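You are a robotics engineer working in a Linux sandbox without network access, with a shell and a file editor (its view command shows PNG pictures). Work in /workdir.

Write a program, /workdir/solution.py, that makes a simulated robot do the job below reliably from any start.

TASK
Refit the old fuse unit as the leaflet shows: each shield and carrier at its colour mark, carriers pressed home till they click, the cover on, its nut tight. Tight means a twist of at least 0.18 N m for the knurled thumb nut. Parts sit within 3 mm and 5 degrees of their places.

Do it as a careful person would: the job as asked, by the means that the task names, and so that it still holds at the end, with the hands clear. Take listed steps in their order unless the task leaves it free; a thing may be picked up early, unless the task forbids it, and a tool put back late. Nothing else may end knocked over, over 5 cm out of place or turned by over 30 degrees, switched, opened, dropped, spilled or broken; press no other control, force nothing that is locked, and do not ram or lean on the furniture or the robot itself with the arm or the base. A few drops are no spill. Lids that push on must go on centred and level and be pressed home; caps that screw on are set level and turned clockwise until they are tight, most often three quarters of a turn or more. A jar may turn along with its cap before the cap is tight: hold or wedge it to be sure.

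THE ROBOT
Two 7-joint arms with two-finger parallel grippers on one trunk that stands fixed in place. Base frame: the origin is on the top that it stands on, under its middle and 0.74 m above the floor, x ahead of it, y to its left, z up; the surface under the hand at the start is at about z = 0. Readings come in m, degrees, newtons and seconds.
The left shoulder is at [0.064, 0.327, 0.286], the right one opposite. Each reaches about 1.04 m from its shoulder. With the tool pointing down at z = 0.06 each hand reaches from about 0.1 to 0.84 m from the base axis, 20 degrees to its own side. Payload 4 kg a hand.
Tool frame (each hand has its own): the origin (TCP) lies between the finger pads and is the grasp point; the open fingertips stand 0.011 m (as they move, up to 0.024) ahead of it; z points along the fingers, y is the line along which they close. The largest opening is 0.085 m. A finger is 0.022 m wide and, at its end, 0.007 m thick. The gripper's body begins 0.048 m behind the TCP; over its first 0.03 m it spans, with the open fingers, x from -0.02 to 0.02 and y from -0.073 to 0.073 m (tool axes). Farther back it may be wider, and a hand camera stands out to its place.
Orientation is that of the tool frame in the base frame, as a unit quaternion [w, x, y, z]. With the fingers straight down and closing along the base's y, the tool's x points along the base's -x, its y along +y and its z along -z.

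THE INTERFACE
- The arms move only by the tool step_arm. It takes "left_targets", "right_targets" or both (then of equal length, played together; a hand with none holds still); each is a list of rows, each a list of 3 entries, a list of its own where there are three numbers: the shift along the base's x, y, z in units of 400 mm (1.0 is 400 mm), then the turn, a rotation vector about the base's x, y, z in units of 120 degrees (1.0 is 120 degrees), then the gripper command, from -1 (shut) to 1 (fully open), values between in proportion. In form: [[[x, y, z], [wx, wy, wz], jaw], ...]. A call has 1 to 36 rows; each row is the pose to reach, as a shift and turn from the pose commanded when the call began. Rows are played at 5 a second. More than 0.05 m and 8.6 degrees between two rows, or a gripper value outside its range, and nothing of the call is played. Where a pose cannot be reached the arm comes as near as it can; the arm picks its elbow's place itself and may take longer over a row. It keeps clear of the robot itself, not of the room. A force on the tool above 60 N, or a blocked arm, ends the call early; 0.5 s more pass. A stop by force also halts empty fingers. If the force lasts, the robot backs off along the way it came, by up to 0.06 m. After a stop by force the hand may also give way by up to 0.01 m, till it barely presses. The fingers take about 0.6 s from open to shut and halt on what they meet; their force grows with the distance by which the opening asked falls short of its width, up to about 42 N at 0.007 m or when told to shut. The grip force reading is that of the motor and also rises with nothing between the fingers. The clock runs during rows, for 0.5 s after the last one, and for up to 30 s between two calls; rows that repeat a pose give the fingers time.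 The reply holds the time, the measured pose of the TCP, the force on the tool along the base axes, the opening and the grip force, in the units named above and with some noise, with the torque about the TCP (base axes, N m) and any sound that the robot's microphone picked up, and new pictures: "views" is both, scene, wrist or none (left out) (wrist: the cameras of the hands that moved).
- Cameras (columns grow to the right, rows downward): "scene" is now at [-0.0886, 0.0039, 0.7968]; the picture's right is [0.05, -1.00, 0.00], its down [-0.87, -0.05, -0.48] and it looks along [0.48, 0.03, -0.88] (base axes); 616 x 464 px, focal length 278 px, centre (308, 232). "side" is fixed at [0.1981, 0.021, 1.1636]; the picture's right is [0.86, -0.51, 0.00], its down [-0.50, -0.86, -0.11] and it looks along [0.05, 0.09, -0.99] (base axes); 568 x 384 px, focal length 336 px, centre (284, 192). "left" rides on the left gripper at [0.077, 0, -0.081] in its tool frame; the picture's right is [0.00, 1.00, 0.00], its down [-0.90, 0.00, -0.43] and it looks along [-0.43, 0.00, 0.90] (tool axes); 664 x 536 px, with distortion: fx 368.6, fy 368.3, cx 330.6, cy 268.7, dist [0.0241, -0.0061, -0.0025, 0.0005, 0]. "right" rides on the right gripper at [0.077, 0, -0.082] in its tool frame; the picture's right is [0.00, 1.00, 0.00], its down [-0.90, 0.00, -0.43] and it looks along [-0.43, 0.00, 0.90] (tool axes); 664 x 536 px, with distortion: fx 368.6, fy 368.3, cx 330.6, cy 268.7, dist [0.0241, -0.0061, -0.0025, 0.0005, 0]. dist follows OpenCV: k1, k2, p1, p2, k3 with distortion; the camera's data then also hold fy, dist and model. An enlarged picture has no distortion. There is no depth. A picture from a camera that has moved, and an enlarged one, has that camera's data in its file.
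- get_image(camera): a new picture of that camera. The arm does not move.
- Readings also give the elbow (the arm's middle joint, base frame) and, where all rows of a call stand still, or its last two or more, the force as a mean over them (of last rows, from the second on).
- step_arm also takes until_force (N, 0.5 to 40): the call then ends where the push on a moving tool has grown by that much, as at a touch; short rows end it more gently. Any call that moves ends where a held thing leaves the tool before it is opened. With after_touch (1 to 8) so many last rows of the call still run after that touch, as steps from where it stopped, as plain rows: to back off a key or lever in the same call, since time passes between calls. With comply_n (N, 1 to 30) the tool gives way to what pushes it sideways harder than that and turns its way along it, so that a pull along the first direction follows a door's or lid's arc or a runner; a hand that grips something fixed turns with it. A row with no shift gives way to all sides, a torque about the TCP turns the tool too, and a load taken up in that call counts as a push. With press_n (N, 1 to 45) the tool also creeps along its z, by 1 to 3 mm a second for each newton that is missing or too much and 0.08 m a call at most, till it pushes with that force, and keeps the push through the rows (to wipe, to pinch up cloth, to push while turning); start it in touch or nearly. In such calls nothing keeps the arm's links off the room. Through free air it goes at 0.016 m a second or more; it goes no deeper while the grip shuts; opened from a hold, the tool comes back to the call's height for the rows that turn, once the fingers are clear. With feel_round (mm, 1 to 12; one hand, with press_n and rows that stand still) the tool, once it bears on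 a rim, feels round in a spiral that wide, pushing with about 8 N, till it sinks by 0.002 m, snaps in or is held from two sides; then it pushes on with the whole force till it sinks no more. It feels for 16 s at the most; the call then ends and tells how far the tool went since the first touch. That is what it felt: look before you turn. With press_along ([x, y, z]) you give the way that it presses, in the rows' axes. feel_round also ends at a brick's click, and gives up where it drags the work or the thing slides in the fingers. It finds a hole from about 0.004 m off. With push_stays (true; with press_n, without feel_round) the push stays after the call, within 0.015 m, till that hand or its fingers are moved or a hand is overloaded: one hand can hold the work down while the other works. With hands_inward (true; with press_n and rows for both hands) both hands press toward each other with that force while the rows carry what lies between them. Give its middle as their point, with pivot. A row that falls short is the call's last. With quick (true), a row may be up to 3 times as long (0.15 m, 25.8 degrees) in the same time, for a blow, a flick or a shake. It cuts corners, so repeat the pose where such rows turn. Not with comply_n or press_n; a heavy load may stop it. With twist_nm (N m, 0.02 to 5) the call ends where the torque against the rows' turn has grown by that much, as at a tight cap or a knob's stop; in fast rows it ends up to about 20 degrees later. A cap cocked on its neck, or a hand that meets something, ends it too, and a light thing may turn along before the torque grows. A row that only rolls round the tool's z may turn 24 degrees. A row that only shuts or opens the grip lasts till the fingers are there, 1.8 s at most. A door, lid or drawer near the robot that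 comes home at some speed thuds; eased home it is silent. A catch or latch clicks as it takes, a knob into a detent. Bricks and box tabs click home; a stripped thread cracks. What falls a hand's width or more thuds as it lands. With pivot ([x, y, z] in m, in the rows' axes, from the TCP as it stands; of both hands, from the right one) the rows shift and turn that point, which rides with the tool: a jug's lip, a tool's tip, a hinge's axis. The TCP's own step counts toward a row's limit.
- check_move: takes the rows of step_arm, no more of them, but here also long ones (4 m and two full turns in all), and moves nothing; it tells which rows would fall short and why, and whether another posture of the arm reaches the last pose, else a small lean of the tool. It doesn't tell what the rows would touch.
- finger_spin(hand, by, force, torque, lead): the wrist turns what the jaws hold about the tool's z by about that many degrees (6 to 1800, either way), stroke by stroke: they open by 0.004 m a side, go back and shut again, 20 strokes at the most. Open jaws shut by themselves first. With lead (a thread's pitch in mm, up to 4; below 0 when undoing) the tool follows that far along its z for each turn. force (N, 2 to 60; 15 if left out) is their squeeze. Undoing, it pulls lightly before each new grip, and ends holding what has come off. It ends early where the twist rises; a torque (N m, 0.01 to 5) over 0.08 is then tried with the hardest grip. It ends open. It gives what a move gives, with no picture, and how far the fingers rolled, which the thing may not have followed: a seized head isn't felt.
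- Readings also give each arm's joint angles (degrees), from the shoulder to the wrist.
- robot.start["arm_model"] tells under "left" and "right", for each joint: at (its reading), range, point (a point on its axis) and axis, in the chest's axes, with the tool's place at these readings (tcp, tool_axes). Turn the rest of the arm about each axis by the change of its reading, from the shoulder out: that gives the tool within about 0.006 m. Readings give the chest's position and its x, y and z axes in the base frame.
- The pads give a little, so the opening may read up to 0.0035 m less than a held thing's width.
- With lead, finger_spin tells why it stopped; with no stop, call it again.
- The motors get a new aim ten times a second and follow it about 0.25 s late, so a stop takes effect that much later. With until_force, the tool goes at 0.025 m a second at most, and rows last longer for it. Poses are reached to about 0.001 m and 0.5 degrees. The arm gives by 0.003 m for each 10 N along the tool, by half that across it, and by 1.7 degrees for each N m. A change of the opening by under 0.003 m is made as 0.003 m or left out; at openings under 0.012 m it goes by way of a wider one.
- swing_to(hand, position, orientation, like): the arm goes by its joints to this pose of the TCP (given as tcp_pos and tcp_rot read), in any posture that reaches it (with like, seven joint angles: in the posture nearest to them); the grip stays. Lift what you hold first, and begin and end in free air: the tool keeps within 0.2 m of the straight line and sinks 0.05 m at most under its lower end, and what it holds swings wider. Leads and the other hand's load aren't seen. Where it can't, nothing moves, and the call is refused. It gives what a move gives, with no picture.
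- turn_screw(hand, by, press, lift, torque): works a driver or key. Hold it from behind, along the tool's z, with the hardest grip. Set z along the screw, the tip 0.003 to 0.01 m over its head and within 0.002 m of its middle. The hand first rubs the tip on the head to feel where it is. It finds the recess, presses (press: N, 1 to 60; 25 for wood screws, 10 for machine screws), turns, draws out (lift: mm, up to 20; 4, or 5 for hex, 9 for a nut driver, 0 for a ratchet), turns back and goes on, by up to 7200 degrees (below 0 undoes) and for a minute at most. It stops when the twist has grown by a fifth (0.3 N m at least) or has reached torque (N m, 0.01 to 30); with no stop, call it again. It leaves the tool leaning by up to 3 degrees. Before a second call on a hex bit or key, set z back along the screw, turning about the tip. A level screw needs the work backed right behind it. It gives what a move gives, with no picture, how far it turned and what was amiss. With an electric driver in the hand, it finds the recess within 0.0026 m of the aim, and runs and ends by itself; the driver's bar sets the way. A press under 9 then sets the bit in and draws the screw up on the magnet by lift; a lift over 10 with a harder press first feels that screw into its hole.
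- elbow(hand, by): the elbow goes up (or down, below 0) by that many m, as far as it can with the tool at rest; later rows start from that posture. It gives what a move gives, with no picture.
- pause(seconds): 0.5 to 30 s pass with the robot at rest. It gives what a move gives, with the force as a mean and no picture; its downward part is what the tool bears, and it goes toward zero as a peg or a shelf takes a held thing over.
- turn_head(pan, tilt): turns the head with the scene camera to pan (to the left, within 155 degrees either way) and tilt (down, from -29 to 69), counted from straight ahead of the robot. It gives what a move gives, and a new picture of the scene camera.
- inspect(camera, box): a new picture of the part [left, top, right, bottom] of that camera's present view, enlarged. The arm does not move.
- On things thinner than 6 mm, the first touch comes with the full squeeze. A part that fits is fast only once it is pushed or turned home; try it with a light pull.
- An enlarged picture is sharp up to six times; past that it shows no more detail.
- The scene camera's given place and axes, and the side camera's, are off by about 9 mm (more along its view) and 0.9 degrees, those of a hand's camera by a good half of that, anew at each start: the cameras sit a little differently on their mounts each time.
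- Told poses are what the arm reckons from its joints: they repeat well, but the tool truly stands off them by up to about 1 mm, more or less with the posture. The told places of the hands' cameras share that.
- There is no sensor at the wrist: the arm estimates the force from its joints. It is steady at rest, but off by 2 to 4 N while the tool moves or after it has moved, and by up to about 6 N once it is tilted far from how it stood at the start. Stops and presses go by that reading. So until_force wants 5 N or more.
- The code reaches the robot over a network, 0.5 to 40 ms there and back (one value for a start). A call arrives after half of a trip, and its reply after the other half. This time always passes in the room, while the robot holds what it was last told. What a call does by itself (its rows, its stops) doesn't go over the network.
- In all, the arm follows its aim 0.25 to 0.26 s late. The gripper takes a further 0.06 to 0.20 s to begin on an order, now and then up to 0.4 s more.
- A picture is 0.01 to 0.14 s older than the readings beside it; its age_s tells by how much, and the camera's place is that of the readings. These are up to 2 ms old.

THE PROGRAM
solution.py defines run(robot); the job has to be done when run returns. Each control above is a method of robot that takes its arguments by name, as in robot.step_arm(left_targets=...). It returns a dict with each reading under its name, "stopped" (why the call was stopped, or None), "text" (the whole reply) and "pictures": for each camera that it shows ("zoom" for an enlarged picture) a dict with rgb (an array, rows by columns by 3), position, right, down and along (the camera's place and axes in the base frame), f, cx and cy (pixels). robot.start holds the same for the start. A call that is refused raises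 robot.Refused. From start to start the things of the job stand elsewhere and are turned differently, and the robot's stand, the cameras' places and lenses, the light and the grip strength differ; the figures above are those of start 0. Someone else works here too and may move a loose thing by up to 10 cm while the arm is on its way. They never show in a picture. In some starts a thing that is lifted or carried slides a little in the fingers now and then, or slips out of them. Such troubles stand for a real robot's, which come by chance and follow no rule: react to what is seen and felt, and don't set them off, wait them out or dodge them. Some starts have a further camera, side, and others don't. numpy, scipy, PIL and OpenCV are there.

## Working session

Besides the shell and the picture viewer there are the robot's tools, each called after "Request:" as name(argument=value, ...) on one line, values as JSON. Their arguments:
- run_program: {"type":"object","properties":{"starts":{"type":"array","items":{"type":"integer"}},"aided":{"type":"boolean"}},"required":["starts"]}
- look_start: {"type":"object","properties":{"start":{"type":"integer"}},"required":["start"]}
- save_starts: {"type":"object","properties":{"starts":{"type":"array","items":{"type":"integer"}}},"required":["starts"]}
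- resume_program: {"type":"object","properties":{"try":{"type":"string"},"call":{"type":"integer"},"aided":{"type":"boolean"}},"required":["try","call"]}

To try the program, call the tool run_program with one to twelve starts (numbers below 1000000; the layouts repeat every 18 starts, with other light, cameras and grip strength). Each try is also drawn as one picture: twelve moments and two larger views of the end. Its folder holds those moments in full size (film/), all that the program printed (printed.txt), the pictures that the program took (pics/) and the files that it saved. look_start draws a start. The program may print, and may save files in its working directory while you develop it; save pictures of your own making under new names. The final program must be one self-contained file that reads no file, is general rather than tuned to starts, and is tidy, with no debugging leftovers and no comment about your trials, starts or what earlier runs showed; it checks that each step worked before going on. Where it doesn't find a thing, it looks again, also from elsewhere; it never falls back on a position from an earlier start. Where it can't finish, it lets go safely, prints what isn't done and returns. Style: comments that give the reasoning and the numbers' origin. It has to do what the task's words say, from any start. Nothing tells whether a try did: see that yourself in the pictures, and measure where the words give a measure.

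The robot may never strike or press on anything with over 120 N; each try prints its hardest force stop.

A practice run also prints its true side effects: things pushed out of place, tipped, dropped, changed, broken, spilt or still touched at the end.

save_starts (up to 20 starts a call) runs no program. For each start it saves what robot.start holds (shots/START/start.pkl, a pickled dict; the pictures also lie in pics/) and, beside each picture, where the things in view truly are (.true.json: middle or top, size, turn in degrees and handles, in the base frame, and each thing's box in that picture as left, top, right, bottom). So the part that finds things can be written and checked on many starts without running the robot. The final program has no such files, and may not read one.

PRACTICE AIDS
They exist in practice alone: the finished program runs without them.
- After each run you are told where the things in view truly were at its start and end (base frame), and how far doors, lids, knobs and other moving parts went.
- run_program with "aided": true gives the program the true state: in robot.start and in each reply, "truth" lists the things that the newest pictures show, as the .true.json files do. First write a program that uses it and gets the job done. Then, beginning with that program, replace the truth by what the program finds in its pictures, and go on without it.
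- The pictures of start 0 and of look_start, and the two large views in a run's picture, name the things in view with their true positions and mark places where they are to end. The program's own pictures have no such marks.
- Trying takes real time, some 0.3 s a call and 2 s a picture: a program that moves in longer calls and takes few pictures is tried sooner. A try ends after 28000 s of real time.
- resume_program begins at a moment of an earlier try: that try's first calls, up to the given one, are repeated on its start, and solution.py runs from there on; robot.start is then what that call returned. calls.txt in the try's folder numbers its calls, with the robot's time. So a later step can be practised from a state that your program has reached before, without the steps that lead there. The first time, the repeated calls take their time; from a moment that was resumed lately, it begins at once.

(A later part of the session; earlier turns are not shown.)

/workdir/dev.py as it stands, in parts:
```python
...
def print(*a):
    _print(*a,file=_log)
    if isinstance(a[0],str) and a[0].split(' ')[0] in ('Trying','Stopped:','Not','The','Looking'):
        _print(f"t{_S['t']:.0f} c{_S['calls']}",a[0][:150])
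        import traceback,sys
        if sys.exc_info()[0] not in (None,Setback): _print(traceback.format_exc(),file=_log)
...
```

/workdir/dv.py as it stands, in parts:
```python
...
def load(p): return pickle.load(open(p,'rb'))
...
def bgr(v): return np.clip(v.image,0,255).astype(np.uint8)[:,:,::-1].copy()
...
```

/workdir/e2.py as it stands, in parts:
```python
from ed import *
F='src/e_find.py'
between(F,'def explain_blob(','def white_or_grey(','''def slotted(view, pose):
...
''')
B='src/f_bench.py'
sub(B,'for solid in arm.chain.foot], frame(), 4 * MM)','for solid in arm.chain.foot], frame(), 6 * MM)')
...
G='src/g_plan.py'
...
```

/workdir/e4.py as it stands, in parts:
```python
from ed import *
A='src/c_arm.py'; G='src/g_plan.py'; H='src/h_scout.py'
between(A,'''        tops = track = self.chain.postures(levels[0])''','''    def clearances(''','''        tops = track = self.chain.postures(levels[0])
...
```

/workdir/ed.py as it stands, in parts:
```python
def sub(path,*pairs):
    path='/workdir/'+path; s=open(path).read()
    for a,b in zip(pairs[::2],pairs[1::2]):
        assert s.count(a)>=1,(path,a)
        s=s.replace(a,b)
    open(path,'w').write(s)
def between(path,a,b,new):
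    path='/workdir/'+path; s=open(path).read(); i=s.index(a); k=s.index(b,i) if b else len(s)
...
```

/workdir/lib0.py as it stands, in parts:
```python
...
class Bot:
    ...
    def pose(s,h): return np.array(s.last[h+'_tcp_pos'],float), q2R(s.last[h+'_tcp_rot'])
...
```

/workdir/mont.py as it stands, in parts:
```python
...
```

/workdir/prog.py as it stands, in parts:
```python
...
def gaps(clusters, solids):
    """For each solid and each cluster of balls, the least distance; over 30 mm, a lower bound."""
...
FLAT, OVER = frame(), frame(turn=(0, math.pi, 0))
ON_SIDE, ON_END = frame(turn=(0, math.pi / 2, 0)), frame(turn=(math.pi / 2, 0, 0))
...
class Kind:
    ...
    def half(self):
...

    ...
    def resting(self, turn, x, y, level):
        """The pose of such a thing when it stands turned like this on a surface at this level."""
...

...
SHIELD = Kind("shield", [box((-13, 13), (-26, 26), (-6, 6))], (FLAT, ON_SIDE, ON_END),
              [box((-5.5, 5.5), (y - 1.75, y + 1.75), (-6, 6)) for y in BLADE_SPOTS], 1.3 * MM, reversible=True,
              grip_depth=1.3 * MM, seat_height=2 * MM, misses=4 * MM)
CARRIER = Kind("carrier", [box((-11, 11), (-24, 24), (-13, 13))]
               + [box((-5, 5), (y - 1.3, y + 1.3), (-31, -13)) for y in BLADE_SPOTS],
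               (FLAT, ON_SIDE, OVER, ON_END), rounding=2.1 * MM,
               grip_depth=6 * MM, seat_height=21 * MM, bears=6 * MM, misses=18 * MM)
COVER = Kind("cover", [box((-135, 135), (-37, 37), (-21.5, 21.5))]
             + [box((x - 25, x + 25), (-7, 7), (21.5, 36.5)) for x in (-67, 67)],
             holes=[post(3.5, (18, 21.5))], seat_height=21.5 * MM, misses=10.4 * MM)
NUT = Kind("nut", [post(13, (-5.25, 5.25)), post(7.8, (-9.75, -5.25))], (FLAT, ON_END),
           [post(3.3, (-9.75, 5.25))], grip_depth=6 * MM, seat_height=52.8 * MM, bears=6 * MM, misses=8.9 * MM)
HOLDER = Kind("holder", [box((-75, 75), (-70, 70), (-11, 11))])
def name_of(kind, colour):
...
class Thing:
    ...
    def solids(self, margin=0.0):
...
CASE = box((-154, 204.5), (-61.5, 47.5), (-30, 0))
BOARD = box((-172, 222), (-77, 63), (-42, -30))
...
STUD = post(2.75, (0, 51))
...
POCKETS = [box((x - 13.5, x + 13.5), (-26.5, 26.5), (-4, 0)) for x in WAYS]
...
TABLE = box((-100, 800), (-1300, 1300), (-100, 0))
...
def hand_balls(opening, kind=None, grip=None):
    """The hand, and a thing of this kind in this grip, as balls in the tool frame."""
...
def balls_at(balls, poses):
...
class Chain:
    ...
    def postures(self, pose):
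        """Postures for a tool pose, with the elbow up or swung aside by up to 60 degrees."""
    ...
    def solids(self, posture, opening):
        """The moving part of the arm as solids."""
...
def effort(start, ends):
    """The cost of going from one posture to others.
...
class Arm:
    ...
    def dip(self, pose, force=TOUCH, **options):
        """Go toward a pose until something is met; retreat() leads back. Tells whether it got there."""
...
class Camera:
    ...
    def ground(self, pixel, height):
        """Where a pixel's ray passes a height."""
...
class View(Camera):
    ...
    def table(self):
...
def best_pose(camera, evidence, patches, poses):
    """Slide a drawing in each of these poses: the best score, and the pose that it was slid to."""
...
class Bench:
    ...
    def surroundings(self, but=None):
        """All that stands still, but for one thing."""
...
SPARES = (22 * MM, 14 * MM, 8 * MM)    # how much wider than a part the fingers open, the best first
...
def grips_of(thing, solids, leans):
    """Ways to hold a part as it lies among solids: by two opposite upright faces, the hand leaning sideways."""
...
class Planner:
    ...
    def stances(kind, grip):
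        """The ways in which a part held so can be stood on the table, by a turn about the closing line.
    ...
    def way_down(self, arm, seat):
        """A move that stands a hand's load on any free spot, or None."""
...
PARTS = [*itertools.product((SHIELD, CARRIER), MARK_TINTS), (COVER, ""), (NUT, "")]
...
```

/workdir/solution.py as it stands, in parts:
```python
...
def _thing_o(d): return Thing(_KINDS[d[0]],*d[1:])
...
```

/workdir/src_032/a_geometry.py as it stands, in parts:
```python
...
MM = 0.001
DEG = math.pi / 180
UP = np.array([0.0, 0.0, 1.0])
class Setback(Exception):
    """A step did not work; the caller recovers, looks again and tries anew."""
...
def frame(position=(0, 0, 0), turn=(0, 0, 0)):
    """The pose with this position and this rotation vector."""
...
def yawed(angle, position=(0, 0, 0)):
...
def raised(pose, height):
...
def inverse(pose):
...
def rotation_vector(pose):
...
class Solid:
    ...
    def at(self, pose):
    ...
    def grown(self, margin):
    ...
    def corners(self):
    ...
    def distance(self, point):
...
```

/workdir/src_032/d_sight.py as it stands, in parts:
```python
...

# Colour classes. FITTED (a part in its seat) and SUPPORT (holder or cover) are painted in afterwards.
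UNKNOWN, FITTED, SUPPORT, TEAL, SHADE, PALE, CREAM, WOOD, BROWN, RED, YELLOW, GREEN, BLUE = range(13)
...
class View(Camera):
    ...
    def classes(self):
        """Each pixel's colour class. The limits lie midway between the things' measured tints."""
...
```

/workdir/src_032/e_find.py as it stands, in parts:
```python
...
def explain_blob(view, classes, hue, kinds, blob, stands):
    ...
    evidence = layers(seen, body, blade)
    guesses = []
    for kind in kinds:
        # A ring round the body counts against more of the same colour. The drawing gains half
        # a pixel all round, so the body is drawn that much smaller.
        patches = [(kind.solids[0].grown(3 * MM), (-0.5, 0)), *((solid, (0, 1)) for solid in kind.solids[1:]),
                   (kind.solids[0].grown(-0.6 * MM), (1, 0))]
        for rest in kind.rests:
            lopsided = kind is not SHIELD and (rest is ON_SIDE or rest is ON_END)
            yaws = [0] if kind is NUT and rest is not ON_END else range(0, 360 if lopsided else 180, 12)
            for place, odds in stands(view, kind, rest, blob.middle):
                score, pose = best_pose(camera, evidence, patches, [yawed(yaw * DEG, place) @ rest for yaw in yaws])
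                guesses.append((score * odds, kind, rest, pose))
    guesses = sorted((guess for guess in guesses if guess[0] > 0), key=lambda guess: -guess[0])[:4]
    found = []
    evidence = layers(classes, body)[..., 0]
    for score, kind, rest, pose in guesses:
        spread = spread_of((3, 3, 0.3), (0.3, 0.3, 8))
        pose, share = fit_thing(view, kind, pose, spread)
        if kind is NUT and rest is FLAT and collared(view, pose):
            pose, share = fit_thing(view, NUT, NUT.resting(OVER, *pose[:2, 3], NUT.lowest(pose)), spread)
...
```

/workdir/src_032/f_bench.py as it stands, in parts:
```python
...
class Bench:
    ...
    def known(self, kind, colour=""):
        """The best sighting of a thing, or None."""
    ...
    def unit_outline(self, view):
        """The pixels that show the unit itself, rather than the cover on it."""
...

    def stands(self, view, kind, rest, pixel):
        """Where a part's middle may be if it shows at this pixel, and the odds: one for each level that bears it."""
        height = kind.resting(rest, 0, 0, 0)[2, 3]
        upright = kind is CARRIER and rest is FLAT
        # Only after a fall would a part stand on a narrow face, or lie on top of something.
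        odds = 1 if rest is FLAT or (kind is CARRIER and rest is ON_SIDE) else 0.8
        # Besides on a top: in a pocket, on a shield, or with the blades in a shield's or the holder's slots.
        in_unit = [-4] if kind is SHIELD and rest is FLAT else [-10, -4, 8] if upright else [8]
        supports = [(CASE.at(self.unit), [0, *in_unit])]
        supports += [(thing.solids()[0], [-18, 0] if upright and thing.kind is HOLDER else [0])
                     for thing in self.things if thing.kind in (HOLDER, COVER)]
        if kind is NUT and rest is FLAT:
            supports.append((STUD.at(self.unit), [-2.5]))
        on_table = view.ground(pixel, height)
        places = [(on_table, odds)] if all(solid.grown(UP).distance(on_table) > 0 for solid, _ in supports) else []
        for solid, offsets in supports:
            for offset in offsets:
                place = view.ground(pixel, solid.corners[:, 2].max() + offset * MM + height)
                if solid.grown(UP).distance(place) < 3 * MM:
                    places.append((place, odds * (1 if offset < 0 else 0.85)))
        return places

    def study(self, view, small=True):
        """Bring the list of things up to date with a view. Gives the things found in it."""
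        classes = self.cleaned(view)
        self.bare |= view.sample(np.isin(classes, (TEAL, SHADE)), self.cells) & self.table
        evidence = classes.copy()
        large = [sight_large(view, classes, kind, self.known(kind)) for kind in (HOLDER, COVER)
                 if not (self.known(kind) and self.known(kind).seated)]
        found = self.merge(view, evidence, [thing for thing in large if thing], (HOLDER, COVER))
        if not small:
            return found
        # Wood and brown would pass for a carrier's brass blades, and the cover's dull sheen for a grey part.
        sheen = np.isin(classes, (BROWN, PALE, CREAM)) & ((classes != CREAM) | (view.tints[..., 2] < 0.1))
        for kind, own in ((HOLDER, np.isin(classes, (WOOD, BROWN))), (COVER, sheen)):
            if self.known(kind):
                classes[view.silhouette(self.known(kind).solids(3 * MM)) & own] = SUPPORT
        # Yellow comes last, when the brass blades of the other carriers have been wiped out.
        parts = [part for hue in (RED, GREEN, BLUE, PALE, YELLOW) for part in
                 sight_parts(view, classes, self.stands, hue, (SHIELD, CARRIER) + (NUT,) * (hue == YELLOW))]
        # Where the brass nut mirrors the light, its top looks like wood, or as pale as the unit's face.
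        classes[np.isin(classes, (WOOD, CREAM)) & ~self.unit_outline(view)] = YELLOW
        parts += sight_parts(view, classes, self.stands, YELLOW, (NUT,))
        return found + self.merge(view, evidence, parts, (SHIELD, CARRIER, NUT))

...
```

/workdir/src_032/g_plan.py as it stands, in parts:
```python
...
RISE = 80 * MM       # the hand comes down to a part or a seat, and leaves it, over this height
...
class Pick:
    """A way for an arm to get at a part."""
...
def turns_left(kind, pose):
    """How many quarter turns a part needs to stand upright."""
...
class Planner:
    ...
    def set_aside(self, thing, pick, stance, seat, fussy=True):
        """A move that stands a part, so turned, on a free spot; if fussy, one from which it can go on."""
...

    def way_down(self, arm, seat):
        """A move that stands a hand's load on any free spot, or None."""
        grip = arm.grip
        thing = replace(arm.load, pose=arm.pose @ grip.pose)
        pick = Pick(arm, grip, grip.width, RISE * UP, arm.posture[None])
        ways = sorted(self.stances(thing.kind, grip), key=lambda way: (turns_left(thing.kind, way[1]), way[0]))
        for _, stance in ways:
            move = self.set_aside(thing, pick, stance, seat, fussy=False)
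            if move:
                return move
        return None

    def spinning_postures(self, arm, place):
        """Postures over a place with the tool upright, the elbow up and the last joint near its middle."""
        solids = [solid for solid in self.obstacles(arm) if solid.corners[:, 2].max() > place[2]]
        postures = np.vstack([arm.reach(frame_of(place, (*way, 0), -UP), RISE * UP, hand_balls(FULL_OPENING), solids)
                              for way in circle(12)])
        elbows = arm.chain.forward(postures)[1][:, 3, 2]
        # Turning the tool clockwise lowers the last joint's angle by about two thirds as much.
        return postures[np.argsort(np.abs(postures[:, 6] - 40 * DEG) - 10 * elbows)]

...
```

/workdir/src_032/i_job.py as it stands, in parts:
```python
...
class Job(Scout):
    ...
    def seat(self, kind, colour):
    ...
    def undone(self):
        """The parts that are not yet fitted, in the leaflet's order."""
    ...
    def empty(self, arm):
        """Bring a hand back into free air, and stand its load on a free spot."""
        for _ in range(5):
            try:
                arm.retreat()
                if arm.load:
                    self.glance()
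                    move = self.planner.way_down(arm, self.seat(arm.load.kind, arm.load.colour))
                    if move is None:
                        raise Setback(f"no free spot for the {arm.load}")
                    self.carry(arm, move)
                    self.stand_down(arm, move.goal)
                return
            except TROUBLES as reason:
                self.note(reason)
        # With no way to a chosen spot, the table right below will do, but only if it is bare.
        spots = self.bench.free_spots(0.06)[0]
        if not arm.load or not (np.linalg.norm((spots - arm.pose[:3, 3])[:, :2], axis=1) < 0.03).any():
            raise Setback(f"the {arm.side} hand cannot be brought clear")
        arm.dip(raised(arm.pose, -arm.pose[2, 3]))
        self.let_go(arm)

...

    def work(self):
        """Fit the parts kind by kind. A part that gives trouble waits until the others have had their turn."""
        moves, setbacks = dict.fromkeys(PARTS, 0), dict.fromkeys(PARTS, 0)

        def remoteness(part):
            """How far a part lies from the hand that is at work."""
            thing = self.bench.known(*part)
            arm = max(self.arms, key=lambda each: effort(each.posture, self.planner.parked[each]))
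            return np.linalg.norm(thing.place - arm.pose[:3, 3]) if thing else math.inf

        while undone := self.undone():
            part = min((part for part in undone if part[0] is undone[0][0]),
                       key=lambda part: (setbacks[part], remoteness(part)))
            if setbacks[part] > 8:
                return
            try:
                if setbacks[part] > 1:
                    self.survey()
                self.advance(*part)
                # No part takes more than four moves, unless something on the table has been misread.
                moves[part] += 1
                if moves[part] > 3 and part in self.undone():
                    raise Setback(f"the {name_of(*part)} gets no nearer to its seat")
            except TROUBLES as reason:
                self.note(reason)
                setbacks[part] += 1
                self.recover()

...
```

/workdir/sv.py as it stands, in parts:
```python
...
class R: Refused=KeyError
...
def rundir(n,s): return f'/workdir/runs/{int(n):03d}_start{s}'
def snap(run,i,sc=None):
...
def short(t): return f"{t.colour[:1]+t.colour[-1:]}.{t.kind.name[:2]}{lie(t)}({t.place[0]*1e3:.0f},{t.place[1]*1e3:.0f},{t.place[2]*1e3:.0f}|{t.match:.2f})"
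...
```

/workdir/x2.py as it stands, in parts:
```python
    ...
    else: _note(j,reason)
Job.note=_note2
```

```bash
cd /workdir && export OMP_NUM_THREADS=1 OPENBLAS_NUM_THREADS=1; cat > t35.py <<'E'
from sv import *
sc,v,d=snap(rundir(sys.argv[1],sys.argv[2]),sys.argv[3]); b=sc.bench; p=sc.planner
arm=next(a for a in b.arms if a.load); g=arm.grip; k=arm.load.kind
print(arm.side,(g.pose[:3,3]*1e3).round(1),g.width,[ (round(l/DEG,1)) for l,s in p.stances(k,g)])
st=k.resting(frame(turn=(0,math.pi,0))@g.pose,0,0,0)
for w in (g.width,g.width+SPARES[-1]): print('lowest',(balls_at(hand_balls(w),(st@inverse(g.pose))[None])[0]@[0,0,1,-1]).min()*1e3)
print(p.way_down(arm,b.unit))
print([short(t) for t in b.things])
cv2.imwrite('v/a.png',bgr(v))
E
python3 t35.py 34 31 47; python3 t35.py 33 30 66; sed -n '/^class Solid/,/^def box/p' src/a_geometry.py
```

```text
left [ 1.8 -0.  15. ] 0.052000000000000005 []
lowest 0.2991691296686978
lowest 2.0228352780886154
None
['be.caF(347,-511,34|0.73)', 'we.caF(347,-459,34|0.73)', 'yw.caF(348,-404,34|0.85)', 'gn.caS(129,-434,11|0.92)', 'gy.caS(130,-501,11|0.74)', '.nuF(247,-620,10|0.91)', 'rd.caS(163,-348,11|0.87)', '.coF(426,155,21|0.63)', 'be.shF(278,-124,44|0.95)', 'yw.shF(390,-164,6|0.71)', 'we.shF(191,-63,6|0.90)', 'rd.shF(386,-1,6|0.82)', '.hoF(308,-458,9|0.74)']
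right [ 1.   0.2 15.7] 0.052000000000000005 []
lowest 1.0816868992192843
lowest 2.8053530476392035
None
['.coF(524,153,21|0.85)', 'be.caS(469,-527,11|0.94)', 'we.caF(348,-458,34|0.81)', 'gy.caF(265,-512,34|0.86)', '.hoF(306,-458,10|0.71)', 'gn.caF(265,-458,34|0.68)', '.nuF(223,-583,10|0.92)', 'rd.caS(185,-351,11|0.65)', 'yw.shF(436,-113,6|0.83)', 'yw.caS(424,-336,11|0.84)', 'gn.shF(295,-148,44|0.99)', 'be.shF(184,-14,6|0.81)', 'we.shF(291,130,6|0.87)']
class Solid:
    """A box, or a cylinder along its own z, by its middle and its half sizes."""
    pose: np.ndarray
    half: np.ndarray
    cylinder: bool = False

    def at(self, pose):
        return Solid(pose @ self.pose, self.half, self.cylinder)

    def grown(self, margin):
        return Solid(self.pose, self.half + margin, self.cylinder)

    @property
    def rim(self):
        return (circle(20) if self.cylinder else SQUARE) * self.half[:2]

    @property
    def corners(self):
        levels = [np.column_stack([self.rim, np.full(len(self.rim), z)])
                  for z in (-self.half[2], self.half[2])]
        return carried(self.pose, np.vstack(levels))

    def distance(self, point):
        return signed_distance(point, self.pose, self.half, np.asarray(self.cylinder))[0]

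    def hides(self, eye, points):
        """Which points the solid hides from the eye."""
        start = (eye - self.pose[:3, 3]) @ self.pose[:3, :3]
        rays = (points - eye) @ self.pose[:3, :3] + 1e-12
        cuts = np.stack([(-self.half - start) / rays, (self.half - start) / rays])
        if self.cylinder:
            square = (rays[:, :2] ** 2).sum(1)
            nearest = -rays[:, :2] @ start[:2] / square
            chord = np.sqrt(np.maximum(nearest ** 2 - (start[:2] @ start[:2] - self.half[0] ** 2) / square, 0))
            cuts[..., :2] = np.stack([nearest - chord, nearest + chord])[..., None]
        enter, leave = cuts.min(0).max(-1), cuts.max(0).min(-1)
        return (enter < leave) & (enter < 1) & (enter > 0)

    def balls(self):
        """Rows of x, y, z, radius that stand for the solid: balls inside it, and its corners."""
        radius = self.half.min()
        spans = [np.linspace(radius - half, half - radius, 1 + math.ceil((half / radius - 1) * 1.5))
                 for half in self.half]
        middles = carried(self.pose, list(itertools.product(*spans)))
        corners = self.corners[::2 if self.cylinder else 1]
        return np.vstack([np.column_stack([middles, np.full(len(middles), radius)]),
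                          np.column_stack([corners, np.zeros(len(corners))])])


def box(x, y, z, cylinder=False):
```

View /workdir/v/a.png

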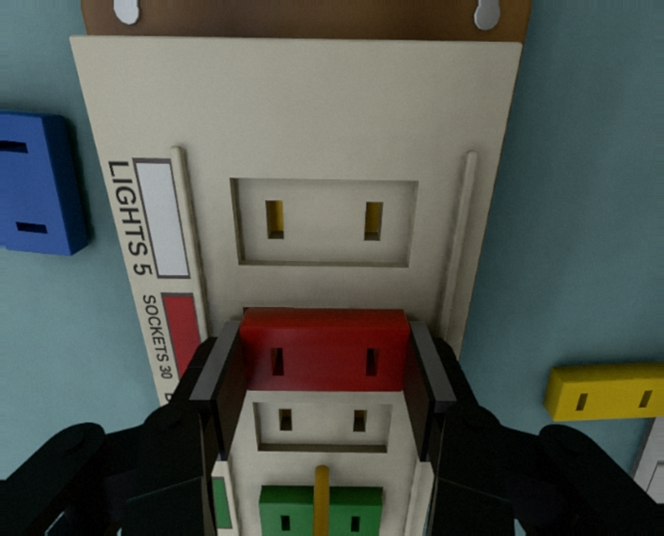

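```bash
cd /workdir && export OMP_NUM_THREADS=1 OPENBLAS_NUM_THREADS=1 && python3 - <<'E'
from ed import *
between('src/g_plan.py','    def way_down(self','    def spinning_postures','''    def way_down(self, arm, seat):
        """A move that stands a hand's load on any free spot, or None."""
        thing = replace(arm.load, pose=arm.pose @ arm.grip.pose)
        # If the part has slid up between the fingers, plan as if it hadn't: their tips then touch first.
        for slack in (0, 5 * MM, 15 * MM):
            grip = replace(arm.grip, pose=raised(arm.grip.pose, slack))
            pick = Pick(arm, grip, grip.width, RISE * UP, arm.posture[None])
            ways = sorted(self.stances(thing.kind, grip), key=lambda way: (turns_left(thing.kind, way[1]), way[0]))
            for _, stance in ways:
                move = self.set_aside(thing, pick, stance, seat, fussy=False)
                if move:
                    return move
        return None

''')
between('src/i_job.py','        # With no way to a chosen spot','        arm.dip(raised(arm.pose, -arm.pose[2, 3]))','''        # With no way to a chosen spot, the load is set down gently on whatever is right below it.
        below = np.linalg.norm((self.bench.cells - arm.pose[:3, 3])[..., :2], axis=2) < 0.05
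        if not arm.load or not below.any() or not self.bench.table[below].all():
            raise Setback(f"the {arm.side} hand cannot be brought clear")
''')
between('src/i_job.py','    def work(self):','            if setbacks[part] > 8:','''    def work(self):
        """Fit the parts kind by kind, the nearest to the hand at work first.

        A part that gives trouble waits until the others have had their turn. But one that has
        fallen on the unit, or may have, would be in their way, and gets three more tries at once.
        """
        moves, setbacks = dict.fromkeys(PARTS, 0), dict.fromkeys(PARTS, 0)

        def rank(part):
            thing = self.bench.known(*part)
            if thing is None or BOARD.at(self.bench.unit).grown(UP).distance(thing.place) < 0:
                return setbacks[part] - 3, 0
            arm = max(self.arms, key=lambda each: effort(each.posture, self.planner.parked[each]))
            return setbacks[part], np.linalg.norm(thing.place - arm.pose[:3, 3])

        while undone := self.undone():
            part = min((part for part in undone if part[0] is undone[0][0]), key=rank)
''')
between('src/f_bench.py','    def stands(self','    def study(self','''    def stands(self, view, kind, rest, pixel):
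        """The ways in which a part that shows at this pixel may stand, one for each level that could bear it.

        Gives the place of its middle, the yaws that it may have there, and the odds.
        """
        height = kind.resting(rest, 0, 0, 0)[2, 3]
        upright = kind is CARRIER and rest is FLAT
        lopsided = kind is not SHIELD and (rest is ON_SIDE or rest is ON_END)
        yaws = [0] if kind is NUT and rest is not ON_END else np.arange(0, 360 if lopsided else 180, 12) * DEG
        # Only after a fall would a part stand on a narrow face, or lie on top of something.
        odds = 1 if rest is FLAT or (kind is CARRIER and rest is ON_SIDE) else 0.8
        # Levels in millimetres over a top: on it, on a shield, or with the blades in the holder's slots.
        supports = [(CASE.at(self.unit), [0, 8], yaws)]
        supports += [(thing.solids()[0], [-18, 0] if upright and thing.kind is HOLDER else [0], yaws)
                     for thing in self.things if thing.kind in (HOLDER, COVER)]
        if rest is FLAT:
            # In its seat, or another's; a carrier may not yet be pressed home.
            seats, levels = ([STUD], [-2.5]) if kind is NUT else (POCKETS, [-10, -4] if upright else [-4])
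            supports += [(seat.at(self.unit), levels, rotation_vector(self.unit)[2:]) for seat in seats]
        on_table = view.ground(pixel, height)
        free = all(solid.grown(UP).distance(on_table) > 0 for solid, _, _ in supports)
        ways = [(on_table, yaws, odds)] if free else []
        for solid, levels, turns in supports:
            for level in levels:
                place = view.ground(pixel, solid.corners[:, 2].max() + level * MM + height)
                if solid.grown(UP).distance(place) < 3 * MM:
                    ways.append((place, turns, odds * (1 if level < 0 else 0.85)))
        return ways

''')
between('src/e_find.py','            lopsided = kind is not','                guesses.append(','''            for place, yaws, odds in stands(view, kind, rest, blob.middle):
                score, pose = best_pose(camera, evidence, patches, [yawed(yaw, place) @ rest for yaw in yaws])
''')
E
python3 build.py; grep -n "def raised" -A4 src/a_geometry.py; python3 t35.py 34 31 47 | head -4 | cut -c1-150; python3 t13.py 33:30:24 33:30:42 34:31:30 | grep -v "  fit"
```

```text
62:def raised(pose, height):
63-    return frame((0, 0, height)) @ pose
64-
65-
66-def inverse(pose):
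left [ 1.8 -0.  15. ] 0.052000000000000005 []
lowest 0.2991691296686978
lowest 2.0228352780886154
Move(pick=Pick(arm=<prog.Arm object at 0x7f7e50b43cb0>, grip=Grip(pose=array([[-1.  , -0.  ,  0.  ,  0.  ],
33:30:24 .coF(524,155,20|0.41) rd.shF(290,21,48|0.88) gn.shF(295,-76,56|0.73) be.shF(125,89,6|0.99) gy.shF(91,178,6|0.81)
33:30:42 rd.caS(185,-351,11|0.66) gn.shF(295,-76,48|0.99) yw.shF(436,-113,6|0.83) yw.caS(424,-336,11|0.83)
34:31:30 .coF(425,155,20|0.14) gn.shF(295,-46,48|0.91) be.shF(281,-126,56|0.45) we.shF(190,-63,6|0.93) yw.shF(390,-164,6|0.71)
```

View /workdir/v/a.png

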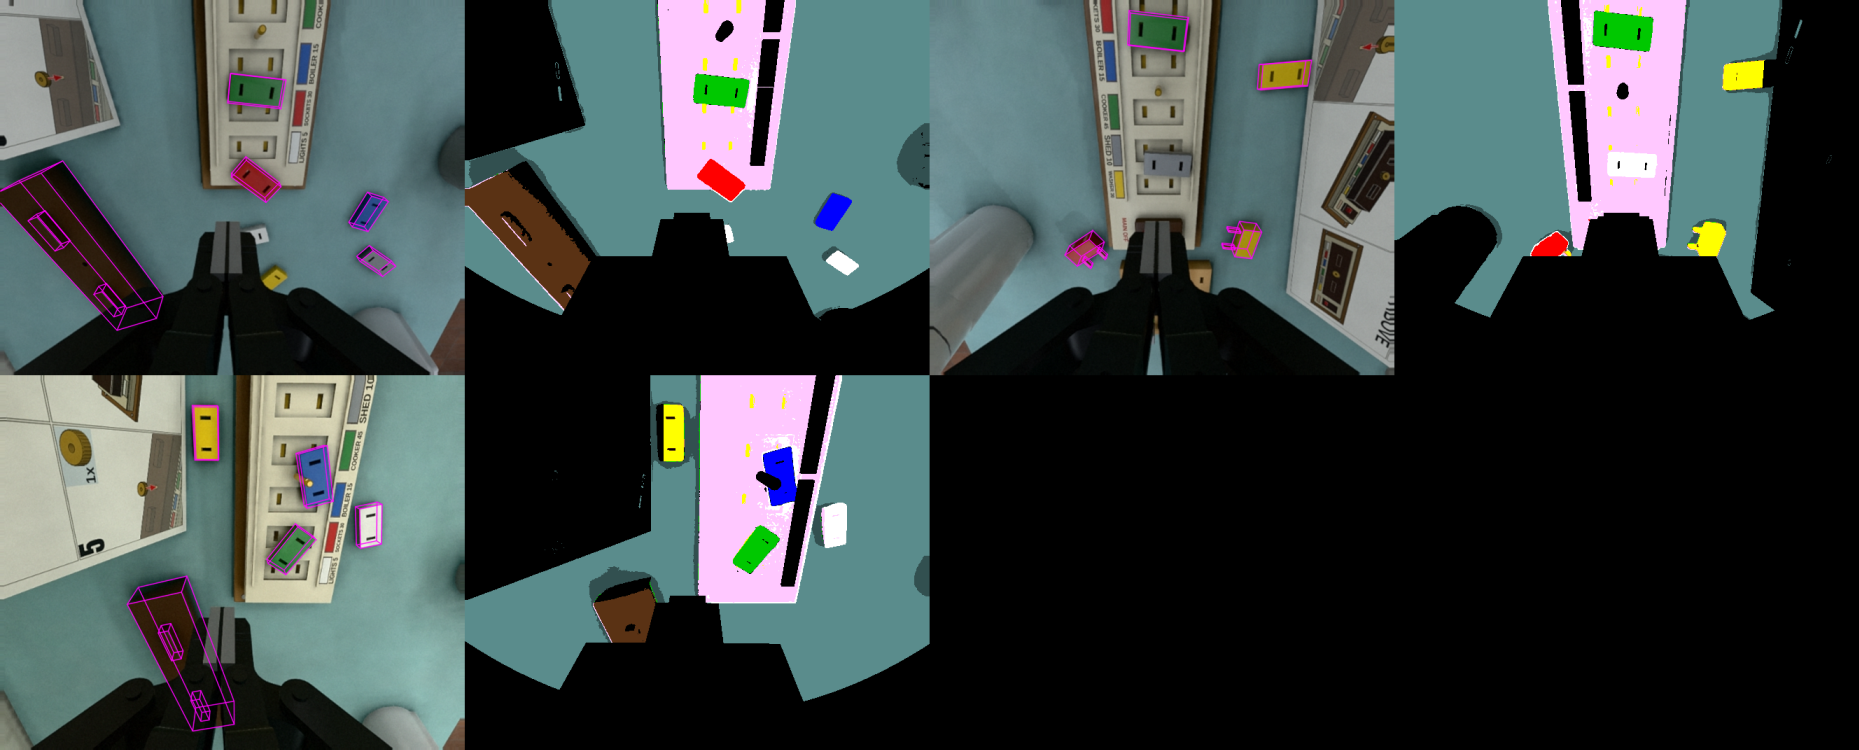

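```bash
cd /workdir && export OMP_NUM_THREADS=1 OPENBLAS_NUM_THREADS=1 && python3 - <<'E'
from ed import *
between('src/f_bench.py','        # Levels in millimetres over a top','        if rest is FLAT:\n            # In its seat','''        # Levels are in millimetres over a top. A carrier's blades go 18 mm into the holder's slots.
        supports = [(CASE.at(self.unit), [0], yaws)]
        supports += [(thing.solids()[0], [-18, 0] if upright and thing.kind is HOLDER else [0], yaws)
                     for thing in self.things if thing.seated or thing.kind in (HOLDER, COVER)]
''')
sub('src/f_bench.py','''                if solid.grown(UP).distance(place) < 3 * MM:
                    ways.append''','''                # A part bridges the gap between two fitted ones, which is up to 26 mm wide.
                if solid.grown(UP).distance(place) < (13 if solid.half[0] < 15 * MM and not level else 3) * MM:
                    ways.append''')
sub('src/f_bench.py','''        # Wood and brown would pass for a carrier's brass blades, and the cover's dull sheen for a grey part.
''','''        # Wood and brown would pass for a carrier's brass blades; the cover's dull sheen and the unit's
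        # cream would pass for a pale part.
        classes[self.unit_outline(view) & (classes == CREAM)] = SUPPORT
''')
sub('src/d_sight.py','SUPPORT (holder or cover)','SUPPORT (what a part may lie on)')
E
grep -n "SUPPORT (what" src/d_sight.py | awk '{print length($0)}'; python3 build.py; python3 t13.py 33:30:24 33:30:42 34:31:30 | grep -v "  fit"; time V=1 python3 pe.py c2 20 21
```

```text
111
33:30:24 .coF(524,155,20|0.41) rd.shF(290,21,48|0.88) gn.shF(294,-75,48|0.94) be.shF(125,89,6|0.99) gy.shF(91,178,6|0.81)
33:30:42 rd.caS(185,-351,11|0.66) gn.shF(295,-76,48|1.00) gy.shF(305,-203,48|0.64) yw.shF(436,-113,6|0.83) yw.caS(424,-336,11|0.83)
34:31:30 .coF(425,155,20|0.14) gn.shF(295,-46,48|0.92) be.shF(278,-125,48|0.66) we.shF(190,-63,6|0.90) yw.shF(390,-164,6|0.71)
hand 570 bad 13 bad with match>0.5: 5 mean match of good 0.845
    021_start15 19 rd.caF(232,-496,31|0.66) 7.8
    021_start15 75 rd.caF(230,-502,31|0.76) 5.1
    021_start15 78 rd.caF(229,-502,31|0.80) 5.7
    021_start15 84 rd.caF(229,-501,31|0.50) 6.0
    021_start15 116 rd.caF(229,-505,31|0.72) 5.0
head 358 bad 17 bad with match>0.5: 8 mean match of good 0.867
    020_start11 9 we.caF(72,-102,31|0.61) 461.5
    020_start11 11 we.caF(72,-102,31|0.58) 461.5
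    020_start6 12 gy.caF(9,194,31|0.60) 371.4
    020_start9 11 gn.caF(110,-1,31|0.54) 13.0
    020_start9 12 gn.caF(110,-1,31|0.50) 13.0
    020_start9 13 gn.caF(110,-1,31|0.51) 13.0
    020_start9 14 gn.caF(110,-1,31|0.51) 13.0
    021_start12 12 rd.caS(384,128,11|0.52) 460.4
real	3m1.050s
user	5m40.332s
sys	0m3.276s
```

```bash
cd /workdir && export OMP_NUM_THREADS=1 OPENBLAS_NUM_THREADS=1 && python3 - <<'E'
from ed import *
between('src/f_bench.py','        # Levels are in millimetres over a top','    def study(self','''        # Levels are in millimetres over a top. A carrier's blades go 18 mm into the holder's slots,
        # and a part bridges the gap between two fitted ones.
        supports = [(CASE.at(self.unit), [0], yaws)]
        supports += [(thing.solids()[0].grown(np.array([10 * MM * thing.seated, 0, 0])),
                      [-18, 0] if upright and thing.kind is HOLDER else [0], yaws)
                     for thing in self.things if thing.seated or thing.kind in (HOLDER, COVER)]
        if rest is FLAT:
            # In its seat, or another's; a carrier may not yet be pressed home.
            seats, levels = ([STUD], [-2.5]) if kind is NUT else (POCKETS, [-10, -4] if upright else [-4])
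            supports += [(seat.at(self.unit), levels, rotation_vector(self.unit)[2:]) for seat in seats]
        on_table = view.ground(pixel, height)
        free = all(solid.grown(UP).distance(on_table) > 0 for solid, _, _ in supports)
        ways = {"table": (on_table, yaws, odds)} if free else {}
        for solid, levels, turns in supports:
            for level in levels:
                place = view.ground(pixel, solid.corners[:, 2].max() + level * MM + height)
                if solid.grown(UP).distance(place) < 3 * MM:
                    ways[round(place[2] / MM)] = place, turns, odds * (1 if level < 0 else 0.85)
        return ways.values()

''')
sub('src/d_sight.py','# Colour classes. FITTED (a part in its seat) and SUPPORT (what a part may lie on) are painted in afterwards.','# Colour classes. FITTED (a part in its seat) and SUPPORT (what a part may lie on) are painted in later.')
sub('x2.py','''Job.note=_note2''','''Job.note=_note2
def _body(j):
    # stop after the kinds that this practice is about
    first=j.undone()[0][0]; und=j.undone
    j.undone=lambda: [p for p in und() if p[0] is first or first is COVER]
    j.work(); print("The end",[name_of(*p) for p in j.undone()])''')
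E
python3 mkres2.py 28:30:a 28:31:a 28:32:c 28:33:c 28:34:v 28:35:v && python3 build.py snap.py dev.py res.py x2.py
```

```text
28:30:a resume at call 36 t 96.2
28:31:a resume at call 42 t 106.9
28:32:c resume at call 262 t 413.2
28:33:c resume at call 218 t 355.1
28:34:v resume at call 765 t 1285.1
28:35:v resume at call 608 t 1010.9
```

Request:
resume_program(try="runs/028_start31", call=42, aided=true)

```text
start 31: the program ran to its end; ended at 601 s after 409 calls; force stops 0; side effects: none; picture: runs/035_start31/film.png
truly, at the start (base frame, m): fuse shield middle [0.163, -0.034, 0.006], turned 18.0 degrees; fuse shield middle [0.352, 0.363, 0.006], turned 171.0 degrees; fuse shield middle [0.068, 0.1, 0.006], turned 137.0 degrees; fuse shield middle [0.209, 0.114, 0.006], turned -165.0 degrees; fuse shield middle [0.289, 0.315, 0.006], turned -15.0 degrees; fuse shield middle [0.278, 0.222, 0.006], turned 172.0 degrees; fuse cover middle [0.425, 0.154, 0.029], turned -75.0 degrees; fuse carrier middle [0.346, -0.458, 0.026], turned -90.0 degrees; fuse carrier middle [0.164, -0.34, 0.011], turned 84.0 degrees; fuse carrier middle [0.346, -0.511, 0.026], turned -90.0 degrees; fuse carrier middle [0.119, -0.436, 0.011], turned -169.0 degrees; fuse carrier middle [0.129, -0.51, 0.011], turned -93.0 degrees; fuse carrier middle [0.346, -0.405, 0.026], turned -90.0 degrees; knurled thumb nut middle [0.245, -0.62, 0.008], turned -59.0 degrees; fuse unit leaflet middle [0.501, -0.27, 0.133], turned -94.0 degrees; carrier holder middle [0.305, -0.458, 0.011], turned -90.0 degrees
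truly, at the end (base frame, m): fuse shield middle [0.295, -0.017, 0.044], turned 90.0 degrees; fuse shield middle [0.393, -0.027, 0.011], turned -154.0 degrees; fuse shield middle [0.295, -0.101, 0.044], turned 90.0 degrees; fuse shield middle [0.295, -0.149, 0.044], turned -90.0 degrees; fuse shield middle [0.433, -0.029, 0.006], turned -127.0 degrees; fuse shield middle [0.385, -0.139, 0.006], turned 147.0 degrees; fuse cover middle [0.426, 0.155, 0.029], turned -75.0 degrees; fuse carrier middle [0.346, -0.458, 0.026], turned -90.0 degrees; fuse carrier middle [0.164, -0.34, 0.011], turned 84.0 degrees; fuse carrier middle [0.346, -0.511, 0.026], turned -90.0 degrees; fuse carrier middle [0.119, -0.436, 0.011], turned -169.0 degrees; fuse carrier middle [0.129, -0.51, 0.011], turned -93.0 degrees; fuse carrier middle [0.346, -0.405, 0.026], turned -90.0 degrees; knurled thumb nut middle [0.245, -0.62, 0.008], turned -59.0 degrees
t353 c165 Trying again: no way to take the grey shield
t385 c184 Trying again: no way to take the red shield
t385 c185 Trying again: no way to take the yellow shield
t480 c249 Trying again: no way to take the red shield
t480 c257 Trying again: no way to take the grey shield
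t480 c265 Trying again: no way to take the yellow shield
t480 c273 Trying again: no way to take the red shield
t480 c281 Trying again: no way to take the grey shield
t480 c289 Trying again: no way to take the yellow shield
t480 c297 Trying again: no way to take the red shield
t480 c305 Trying again: no way to take the grey shield
t480 c313 Trying again: no way to take the yellow shield
t480 c321 Trying again: no way to take the red shield
t480 c329 Trying again: no way to take the grey shield
t480 c337 Trying again: no way to take the yellow shield
t480 c345 Trying again: no way to take the red shield
t480 c353 Trying again: no way to take the grey shield
t480 c361 Trying again: no way to take the yellow shield
t480 c369 Trying again: no way to take the red shield
t480 c377 Trying again: no way to take the grey shield
t480 c385 Trying again: no way to take the yellow shield
t480 c393 Trying again: no way to take the red shield
t480 c401 Trying again: no way to take the grey shield
t480 c409 Trying again: no way to take the yellow shield
t480 c409 The end
```

Request:
resume_program(try="runs/028_start32", call=262, aided=true)

```text
start 32: the program ran to its end; ended at 1911 s after 932 calls; force stops 0; side effects: none; picture: runs/036_start32/film.png
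truly, at the start (base frame, m): fuse shield middle [0.158, 0.332, 0.006], turned 44.0 degrees; fuse shield middle [0.365, 0.576, 0.006], turned 132.0 degrees; fuse shield middle [0.198, 0.452, 0.006], turned 34.0 degrees; fuse shield middle [0.301, 0.388, 0.006], turned -23.0 degrees; fuse shield middle [0.263, 0.566, 0.006], turned -91.0 degrees; fuse shield middle [0.371, 0.493, 0.006], turned -87.0 degrees; fuse cover middle [0.507, 0.493, 0.029], turned 103.0 degrees; fuse carrier middle [0.389, -0.135, 0.026], turned -76.0 degrees; fuse carrier middle [0.154, 0.003, 0.011], turned -120.0 degrees; fuse carrier middle [0.402, -0.187, 0.026], turned -76.0 degrees; fuse carrier middle [0.054, -0.115, 0.011], turned -71.0 degrees; fuse carrier middle [0.086, -0.221, 0.011], turned 46.0 degrees; fuse carrier middle [0.376, -0.084, 0.026], turned -76.0 degrees; knurled thumb nut middle [0.251, -0.322, 0.008], turned -27.0 degrees; fuse unit leaflet middle [0.599, 0.06, 0.133], turned -79.0 degrees; carrier holder middle [0.35, -0.146, 0.011], turned -76.0 degrees
truly, at the end (base frame, m): fuse shield middle [0.295, 0.283, 0.044], turned 90.0 degrees; fuse shield middle [0.295, 0.241, 0.044], turned 90.0 degrees; fuse shield middle [0.295, 0.199, 0.044], turned 89.0 degrees; fuse shield middle [0.295, 0.151, 0.044], turned -90.0 degrees; fuse shield middle [0.295, 0.109, 0.044], turned 90.0 degrees; fuse shield middle [0.295, 0.067, 0.044], turned -90.0 degrees; fuse cover middle [0.507, 0.493, 0.029], turned 103.0 degrees; fuse carrier middle [0.44, 0.192, 0.011], turned 141.0 degrees; fuse carrier middle [0.295, 0.241, 0.054], turned -90.0 degrees; fuse carrier middle [0.481, 0.008, 0.011], turned -34.0 degrees; fuse carrier middle [0.295, 0.15, 0.054], turned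 90.0 degrees; fuse carrier middle [0.295, 0.11, 0.054], turned -90.0 degrees; fuse carrier middle [0.295, 0.068, 0.054], turned -90.0 degrees; knurled thumb nut middle [0.251, -0.322, 0.008], turned -27.0 degrees
t784 c203 Trying again: the fingers did not close on the white carrier
t896 c262 Trying again: the white carrier is nowhere to be seen
t977 c310 Trying again: the white carrier is nowhere to be seen
t1373 c546 Trying again: no way to take the white carrier
t1414 c571 Trying again: the green carrier gets no nearer to its seat
t1624 c686 Trying again: the grey carrier gets no nearer to its seat
t1730 c749 Trying again: no way to take the blue carrier
t1738 c759 Trying again: no way to take the blue carrier
t1851 c846 Trying again: no way to take the blue carrier
t1851 c854 Trying again: no way to take the blue carrier
t1862 c864 Trying again: no way to take the white carrier
t1867 c873 Trying again: no way to take the blue carrier
t1876 c883 Trying again: no way to take the white carrier
t1881 c892 Trying again: no way to take the blue carrier
t1890 c902 Trying again: no way to take the white carrier
t1895 c911 Trying again: no way to take the blue carrier
t1904 c921 Trying again: no way to take the white carrier
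t1909 c930 Trying again: no way to take the blue carrier
t1909 c930 The end
```

Request:
resume_program(try="runs/028_start35", call=608, aided=true)

```text
start 35: the program ran to its end; ended at 1562 s after 232 calls; force stops 0; side effects: none; picture: runs/037_start35/film.png
truly, at the start (base frame, m): fuse shield middle [0.124, 0.194, 0.006], turned 118.0 degrees; fuse shield middle [0.23, 0.509, 0.006], turned -156.0 degrees; fuse shield middle [0.157, 0.261, 0.006], turned -68.0 degrees; fuse shield middle [0.306, 0.302, 0.006], turned 97.0 degrees; fuse shield middle [0.305, 0.437, 0.006], turned -173.0 degrees; fuse shield middle [0.379, 0.398, 0.006], turned -119.0 degrees; fuse cover middle [0.545, 0.284, 0.029], turned -60.0 degrees; fuse carrier middle [0.417, -0.239, 0.011], turned 110.0 degrees; fuse carrier middle [0.207, -0.186, 0.026], turned -104.0 degrees; fuse carrier middle [0.439, -0.366, 0.011], turned 139.0 degrees; fuse carrier middle [0.194, -0.238, 0.026], turned -104.0 degrees; fuse carrier middle [0.285, -0.4, 0.011], turned -99.0 degrees; fuse carrier middle [0.364, -0.158, 0.022], turned -14.0 degrees; knurled thumb nut middle [0.335, -0.473, 0.008], turned -126.0 degrees; fuse unit leaflet middle [0.575, -0.078, 0.133], turned -90.0 degrees; carrier holder middle [0.234, -0.248, 0.011], turned -104.0 degrees
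truly, at the end (base frame, m): fuse shield middle [0.295, 0.184, 0.044], turned 90.0 degrees; fuse shield middle [0.295, 0.14, 0.044], turned 90.0 degrees; fuse shield middle [0.295, 0.1, 0.044], turned -90.0 degrees; fuse shield middle [0.295, 0.05, 0.044], turned 90.0 degrees; fuse shield middle [0.295, 0.008, 0.044], turned 90.0 degrees; fuse shield middle [0.295, -0.033, 0.044], turned 90.0 degrees; fuse cover middle [0.295, 0.076, 0.071], turned 90.0 degrees; fuse carrier middle [0.295, 0.184, 0.054], turned -90.0 degrees; fuse carrier middle [0.295, 0.14, 0.054], turned -91.0 degrees; fuse carrier middle [0.295, 0.1, 0.054], turned -90.0 degrees; fuse carrier middle [0.295, 0.05, 0.054], turned -90.0 degrees; fuse carrier middle [0.295, 0.008, 0.054], turned -90.0 degrees; fuse carrier middle [0.295, -0.032, 0.054], turned -90.0 degrees; knurled thumb nut middle [0.295, 0.075, 0.093], turned -26.0 degrees; fuse unit leaflet middle [0.575, -0.078, 0.133], turned -90.0 degrees; carrier holder middle [0.234, -0.247, 0.011], turned -104.0 degrees
t1562 c232 The end
```

```bash
cd /workdir && export OMP_NUM_THREADS=1 OPENBLAS_NUM_THREADS=1; cat t20.py; grep "NO PLAN" runs/035_start31/log.txt | head -4; grep "NO PLAN" runs/036_start32/log.txt | head -3; grep -h "DROP" runs/03[567]*/log.txt; ls runs/035_start31/film | tail -4
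```

```text
from sv import *
import time,collections
# t20.py run start snap kindname colour : planner diagnostics
sc,v,d=snap(rundir(sys.argv[1],sys.argv[2]),sys.argv[3]); p=sc.planner; b=sc.bench
K={k.name:k for k in (SHIELD,CARRIER,COVER,NUT)}[sys.argv[4]]; col=sys.argv[5] if len(sys.argv)>5 else ''
a=load(sorted(glob.glob(rundir(sys.argv[1],sys.argv[2])+'/s*_advance.pkl'))[0])
t=b.known(K,col); seat=b.unit@frame((WAYS[a['colours'].index(col)]*MM if col else 0,0,K.seat_height))
print(short(t),[short(x) for x in b.things if not x.seated],'leaflet',b.leaflet[:3,3]*1e3, np.degrees(rotation_vector(b.leaflet)))
print(t.pose.round(2))
C=collections.Counter(); P=collections.Counter()
for g in p.grips(t):
    for lean,st in p.stances(K,g):
        k=(turns_left(K,st),round(g.lean/DEG),round(lean/DEG),round(float(g.flaw),1)); C[k]+=1
        if k[0]<turns_left(K,t.pose) or k[1]==0:
            for pk in p.picks(t,g): P[k+(pk.arm.side,)]+=1
print('stances',sorted(k for k in C if k[0]<turns_left(K,t.pose)));print('picks',sorted(P))
sa=p.set_aside
def sa2(thing,pick,stance,seat,fussy=True):
    t0=time.time(); m=sa(thing,pick,stance,seat,fussy); print(' set_aside',pick.arm.side,round(pick.grip.lean/DEG),turns_left(K,stance),m and (m.goal[:3,3]*1e3).round(),round(time.time()-t0,1)); return m
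p.set_aside=sa2
pa=p.passable
def pa2(t,m): r=pa(t,m); print('  passable',r); return r
p.passable=pa2
print(p.staging(t,seat) is not None)
im=np.zeros(b.bare.shape+(3,),np.uint8); im[b.table]=60; im[b.bare]=(120,160,120); im[b.standing()]=(0,0,200)
cv2.imwrite('v/a.png',cv2.resize(im[::-1,::-1],None,fx=5,fy=5,interpolation=0))
[s55 c165 t353] NO PLAN gy.shF(433,-28,6|0.00) 0s
[s64 c184 t385] NO PLAN rd.shF(394,-27,6|0.00) 0s
[s67 c185 t385] NO PLAN yw.shF(386,-139,6|0.00) 0s
[s90 c249 t480] NO PLAN rd.shF(397,-27,6|0.00) 0s
[s202 c546 t1373] NO PLAN we.caS(445,196,11|0.00) 0s
[s250 c749 t1730] NO PLAN be.caS(473,14,11|0.00) 0s
[s260 c759 t1738] NO PLAN be.caS(475,15,11|0.00) 0s
DROP white shield [ -98.8 -107.5   53.4]
DROP green shield [-20.5   2.5  79.5]
DROP blue shield [-49.2 -11.5  79.2]
DROP yellow shield [36.2 45.  86. ]
DROP grey shield [-52.9  70.3  91.8]
DROP red shield [-130.    49.2   75.2]
DROP red carrier [ 32.1  32.3 104.1]
DROP yellow carrier [176.6  40.   93.3]
DROP white carrier [-64.2  46.8 107.5]
DROP blue carrier [ 65.9  66.5 109.8]
DROP green carrier [-54.2  43.9  93.7]
DROP grey carrier [108.9 -32.4  92.9]
DROP nut [ 99.7  85.7 113.3]
08_576s.png
09_583s.png
10_595s.png
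11_601s.png
```

```bash
cd /workdir && export OMP_NUM_THREADS=1 OPENBLAS_NUM_THREADS=1 && cat > t36.py <<'E'
# why no pick: t36.py run start snap
from sv import *
import collections
sc,v,d=snap(rundir(sys.argv[1],sys.argv[2]),sys.argv[3]); p=sc.planner; b=sc.bench
t0=_thing_o(d['thing']); t=b.known(t0.kind,t0.colour); K=t.kind
L=inverse(b.leaflet)@t.pose
print(short(t),'in leaflet frame',(L[:3,3]*1e3).round(),'long axis',L[:3,1].round(2),'up',L[:3,2].round(2),'unit frame',((inverse(b.unit)@t.pose)[:3,3]*1e3).round())
S=b.surroundings(but=t); R=[]
for g in grips_of(t,[TABLE],range(-70,71,10)):
    if not any(True for _ in p.stances(K,g)): continue
    tool=t.pose@inverse(g.pose); G=gaps(balls_at(hand_balls(g.width+SPARES[-1]),tool[None]),S[1:])[:,0]; i=np.argmin(G)
    n=[len(a.chain.postures(tool)) for a in b.arms]
    R.append((round(G[i]*1e3,1),round(g.lean/DEG),round(g.width*1e3),round(float(g.flaw),1),n,(S[1+i].half*1e3).round().tolist(),tool[:3,2].round(1).tolist(),tool[:3,0].round(1).tolist()))
for r in sorted(R,key=lambda r:-r[0])[:3]+sorted([r for r in R if sum(r[4])],key=lambda r:-r[0])[:3]: print('  ',r)
E
for a in "35 31 55" "35 31 64" "35 31 67" "36 32 202" "36 32 250"; do python3 t36.py $a; done; python3 mont.py v/a.png 2 1.3 runs/035_start31/film/11_601s.png $(ls runs/036_start32/film/11_*)
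```

```text
Traceback (most recent call last):
  File "/workdir/t36.py", line 5, in <module>
    t0=_thing_o(d['thing']); t=b.known(t0.kind,t0.colour); K=t.kind
       ^^^^^^^^
NameError: name '_thing_o' is not defined
Traceback (most recent call last):
  File "/workdir/t36.py", line 5, in <module>
    t0=_thing_o(d['thing']); t=b.known(t0.kind,t0.colour); K=t.kind
       ^^^^^^^^
NameError: name '_thing_o' is not defined
Traceback (most recent call last):
  File "/workdir/t36.py", line 5, in <module>
    t0=_thing_o(d['thing']); t=b.known(t0.kind,t0.colour); K=t.kind
       ^^^^^^^^
NameError: name '_thing_o' is not defined
Traceback (most recent call last):
  File "/workdir/t36.py", line 5, in <module>
    t0=_thing_o(d['thing']); t=b.known(t0.kind,t0.colour); K=t.kind
       ^^^^^^^^
NameError: name '_thing_o' is not defined
Traceback (most recent call last):
  File "/workdir/t36.py", line 5, in <module>
    t0=_thing_o(d['thing']); t=b.known(t0.kind,t0.colour); K=t.kind
       ^^^^^^^^
NameError: name '_thing_o' is not defined
```

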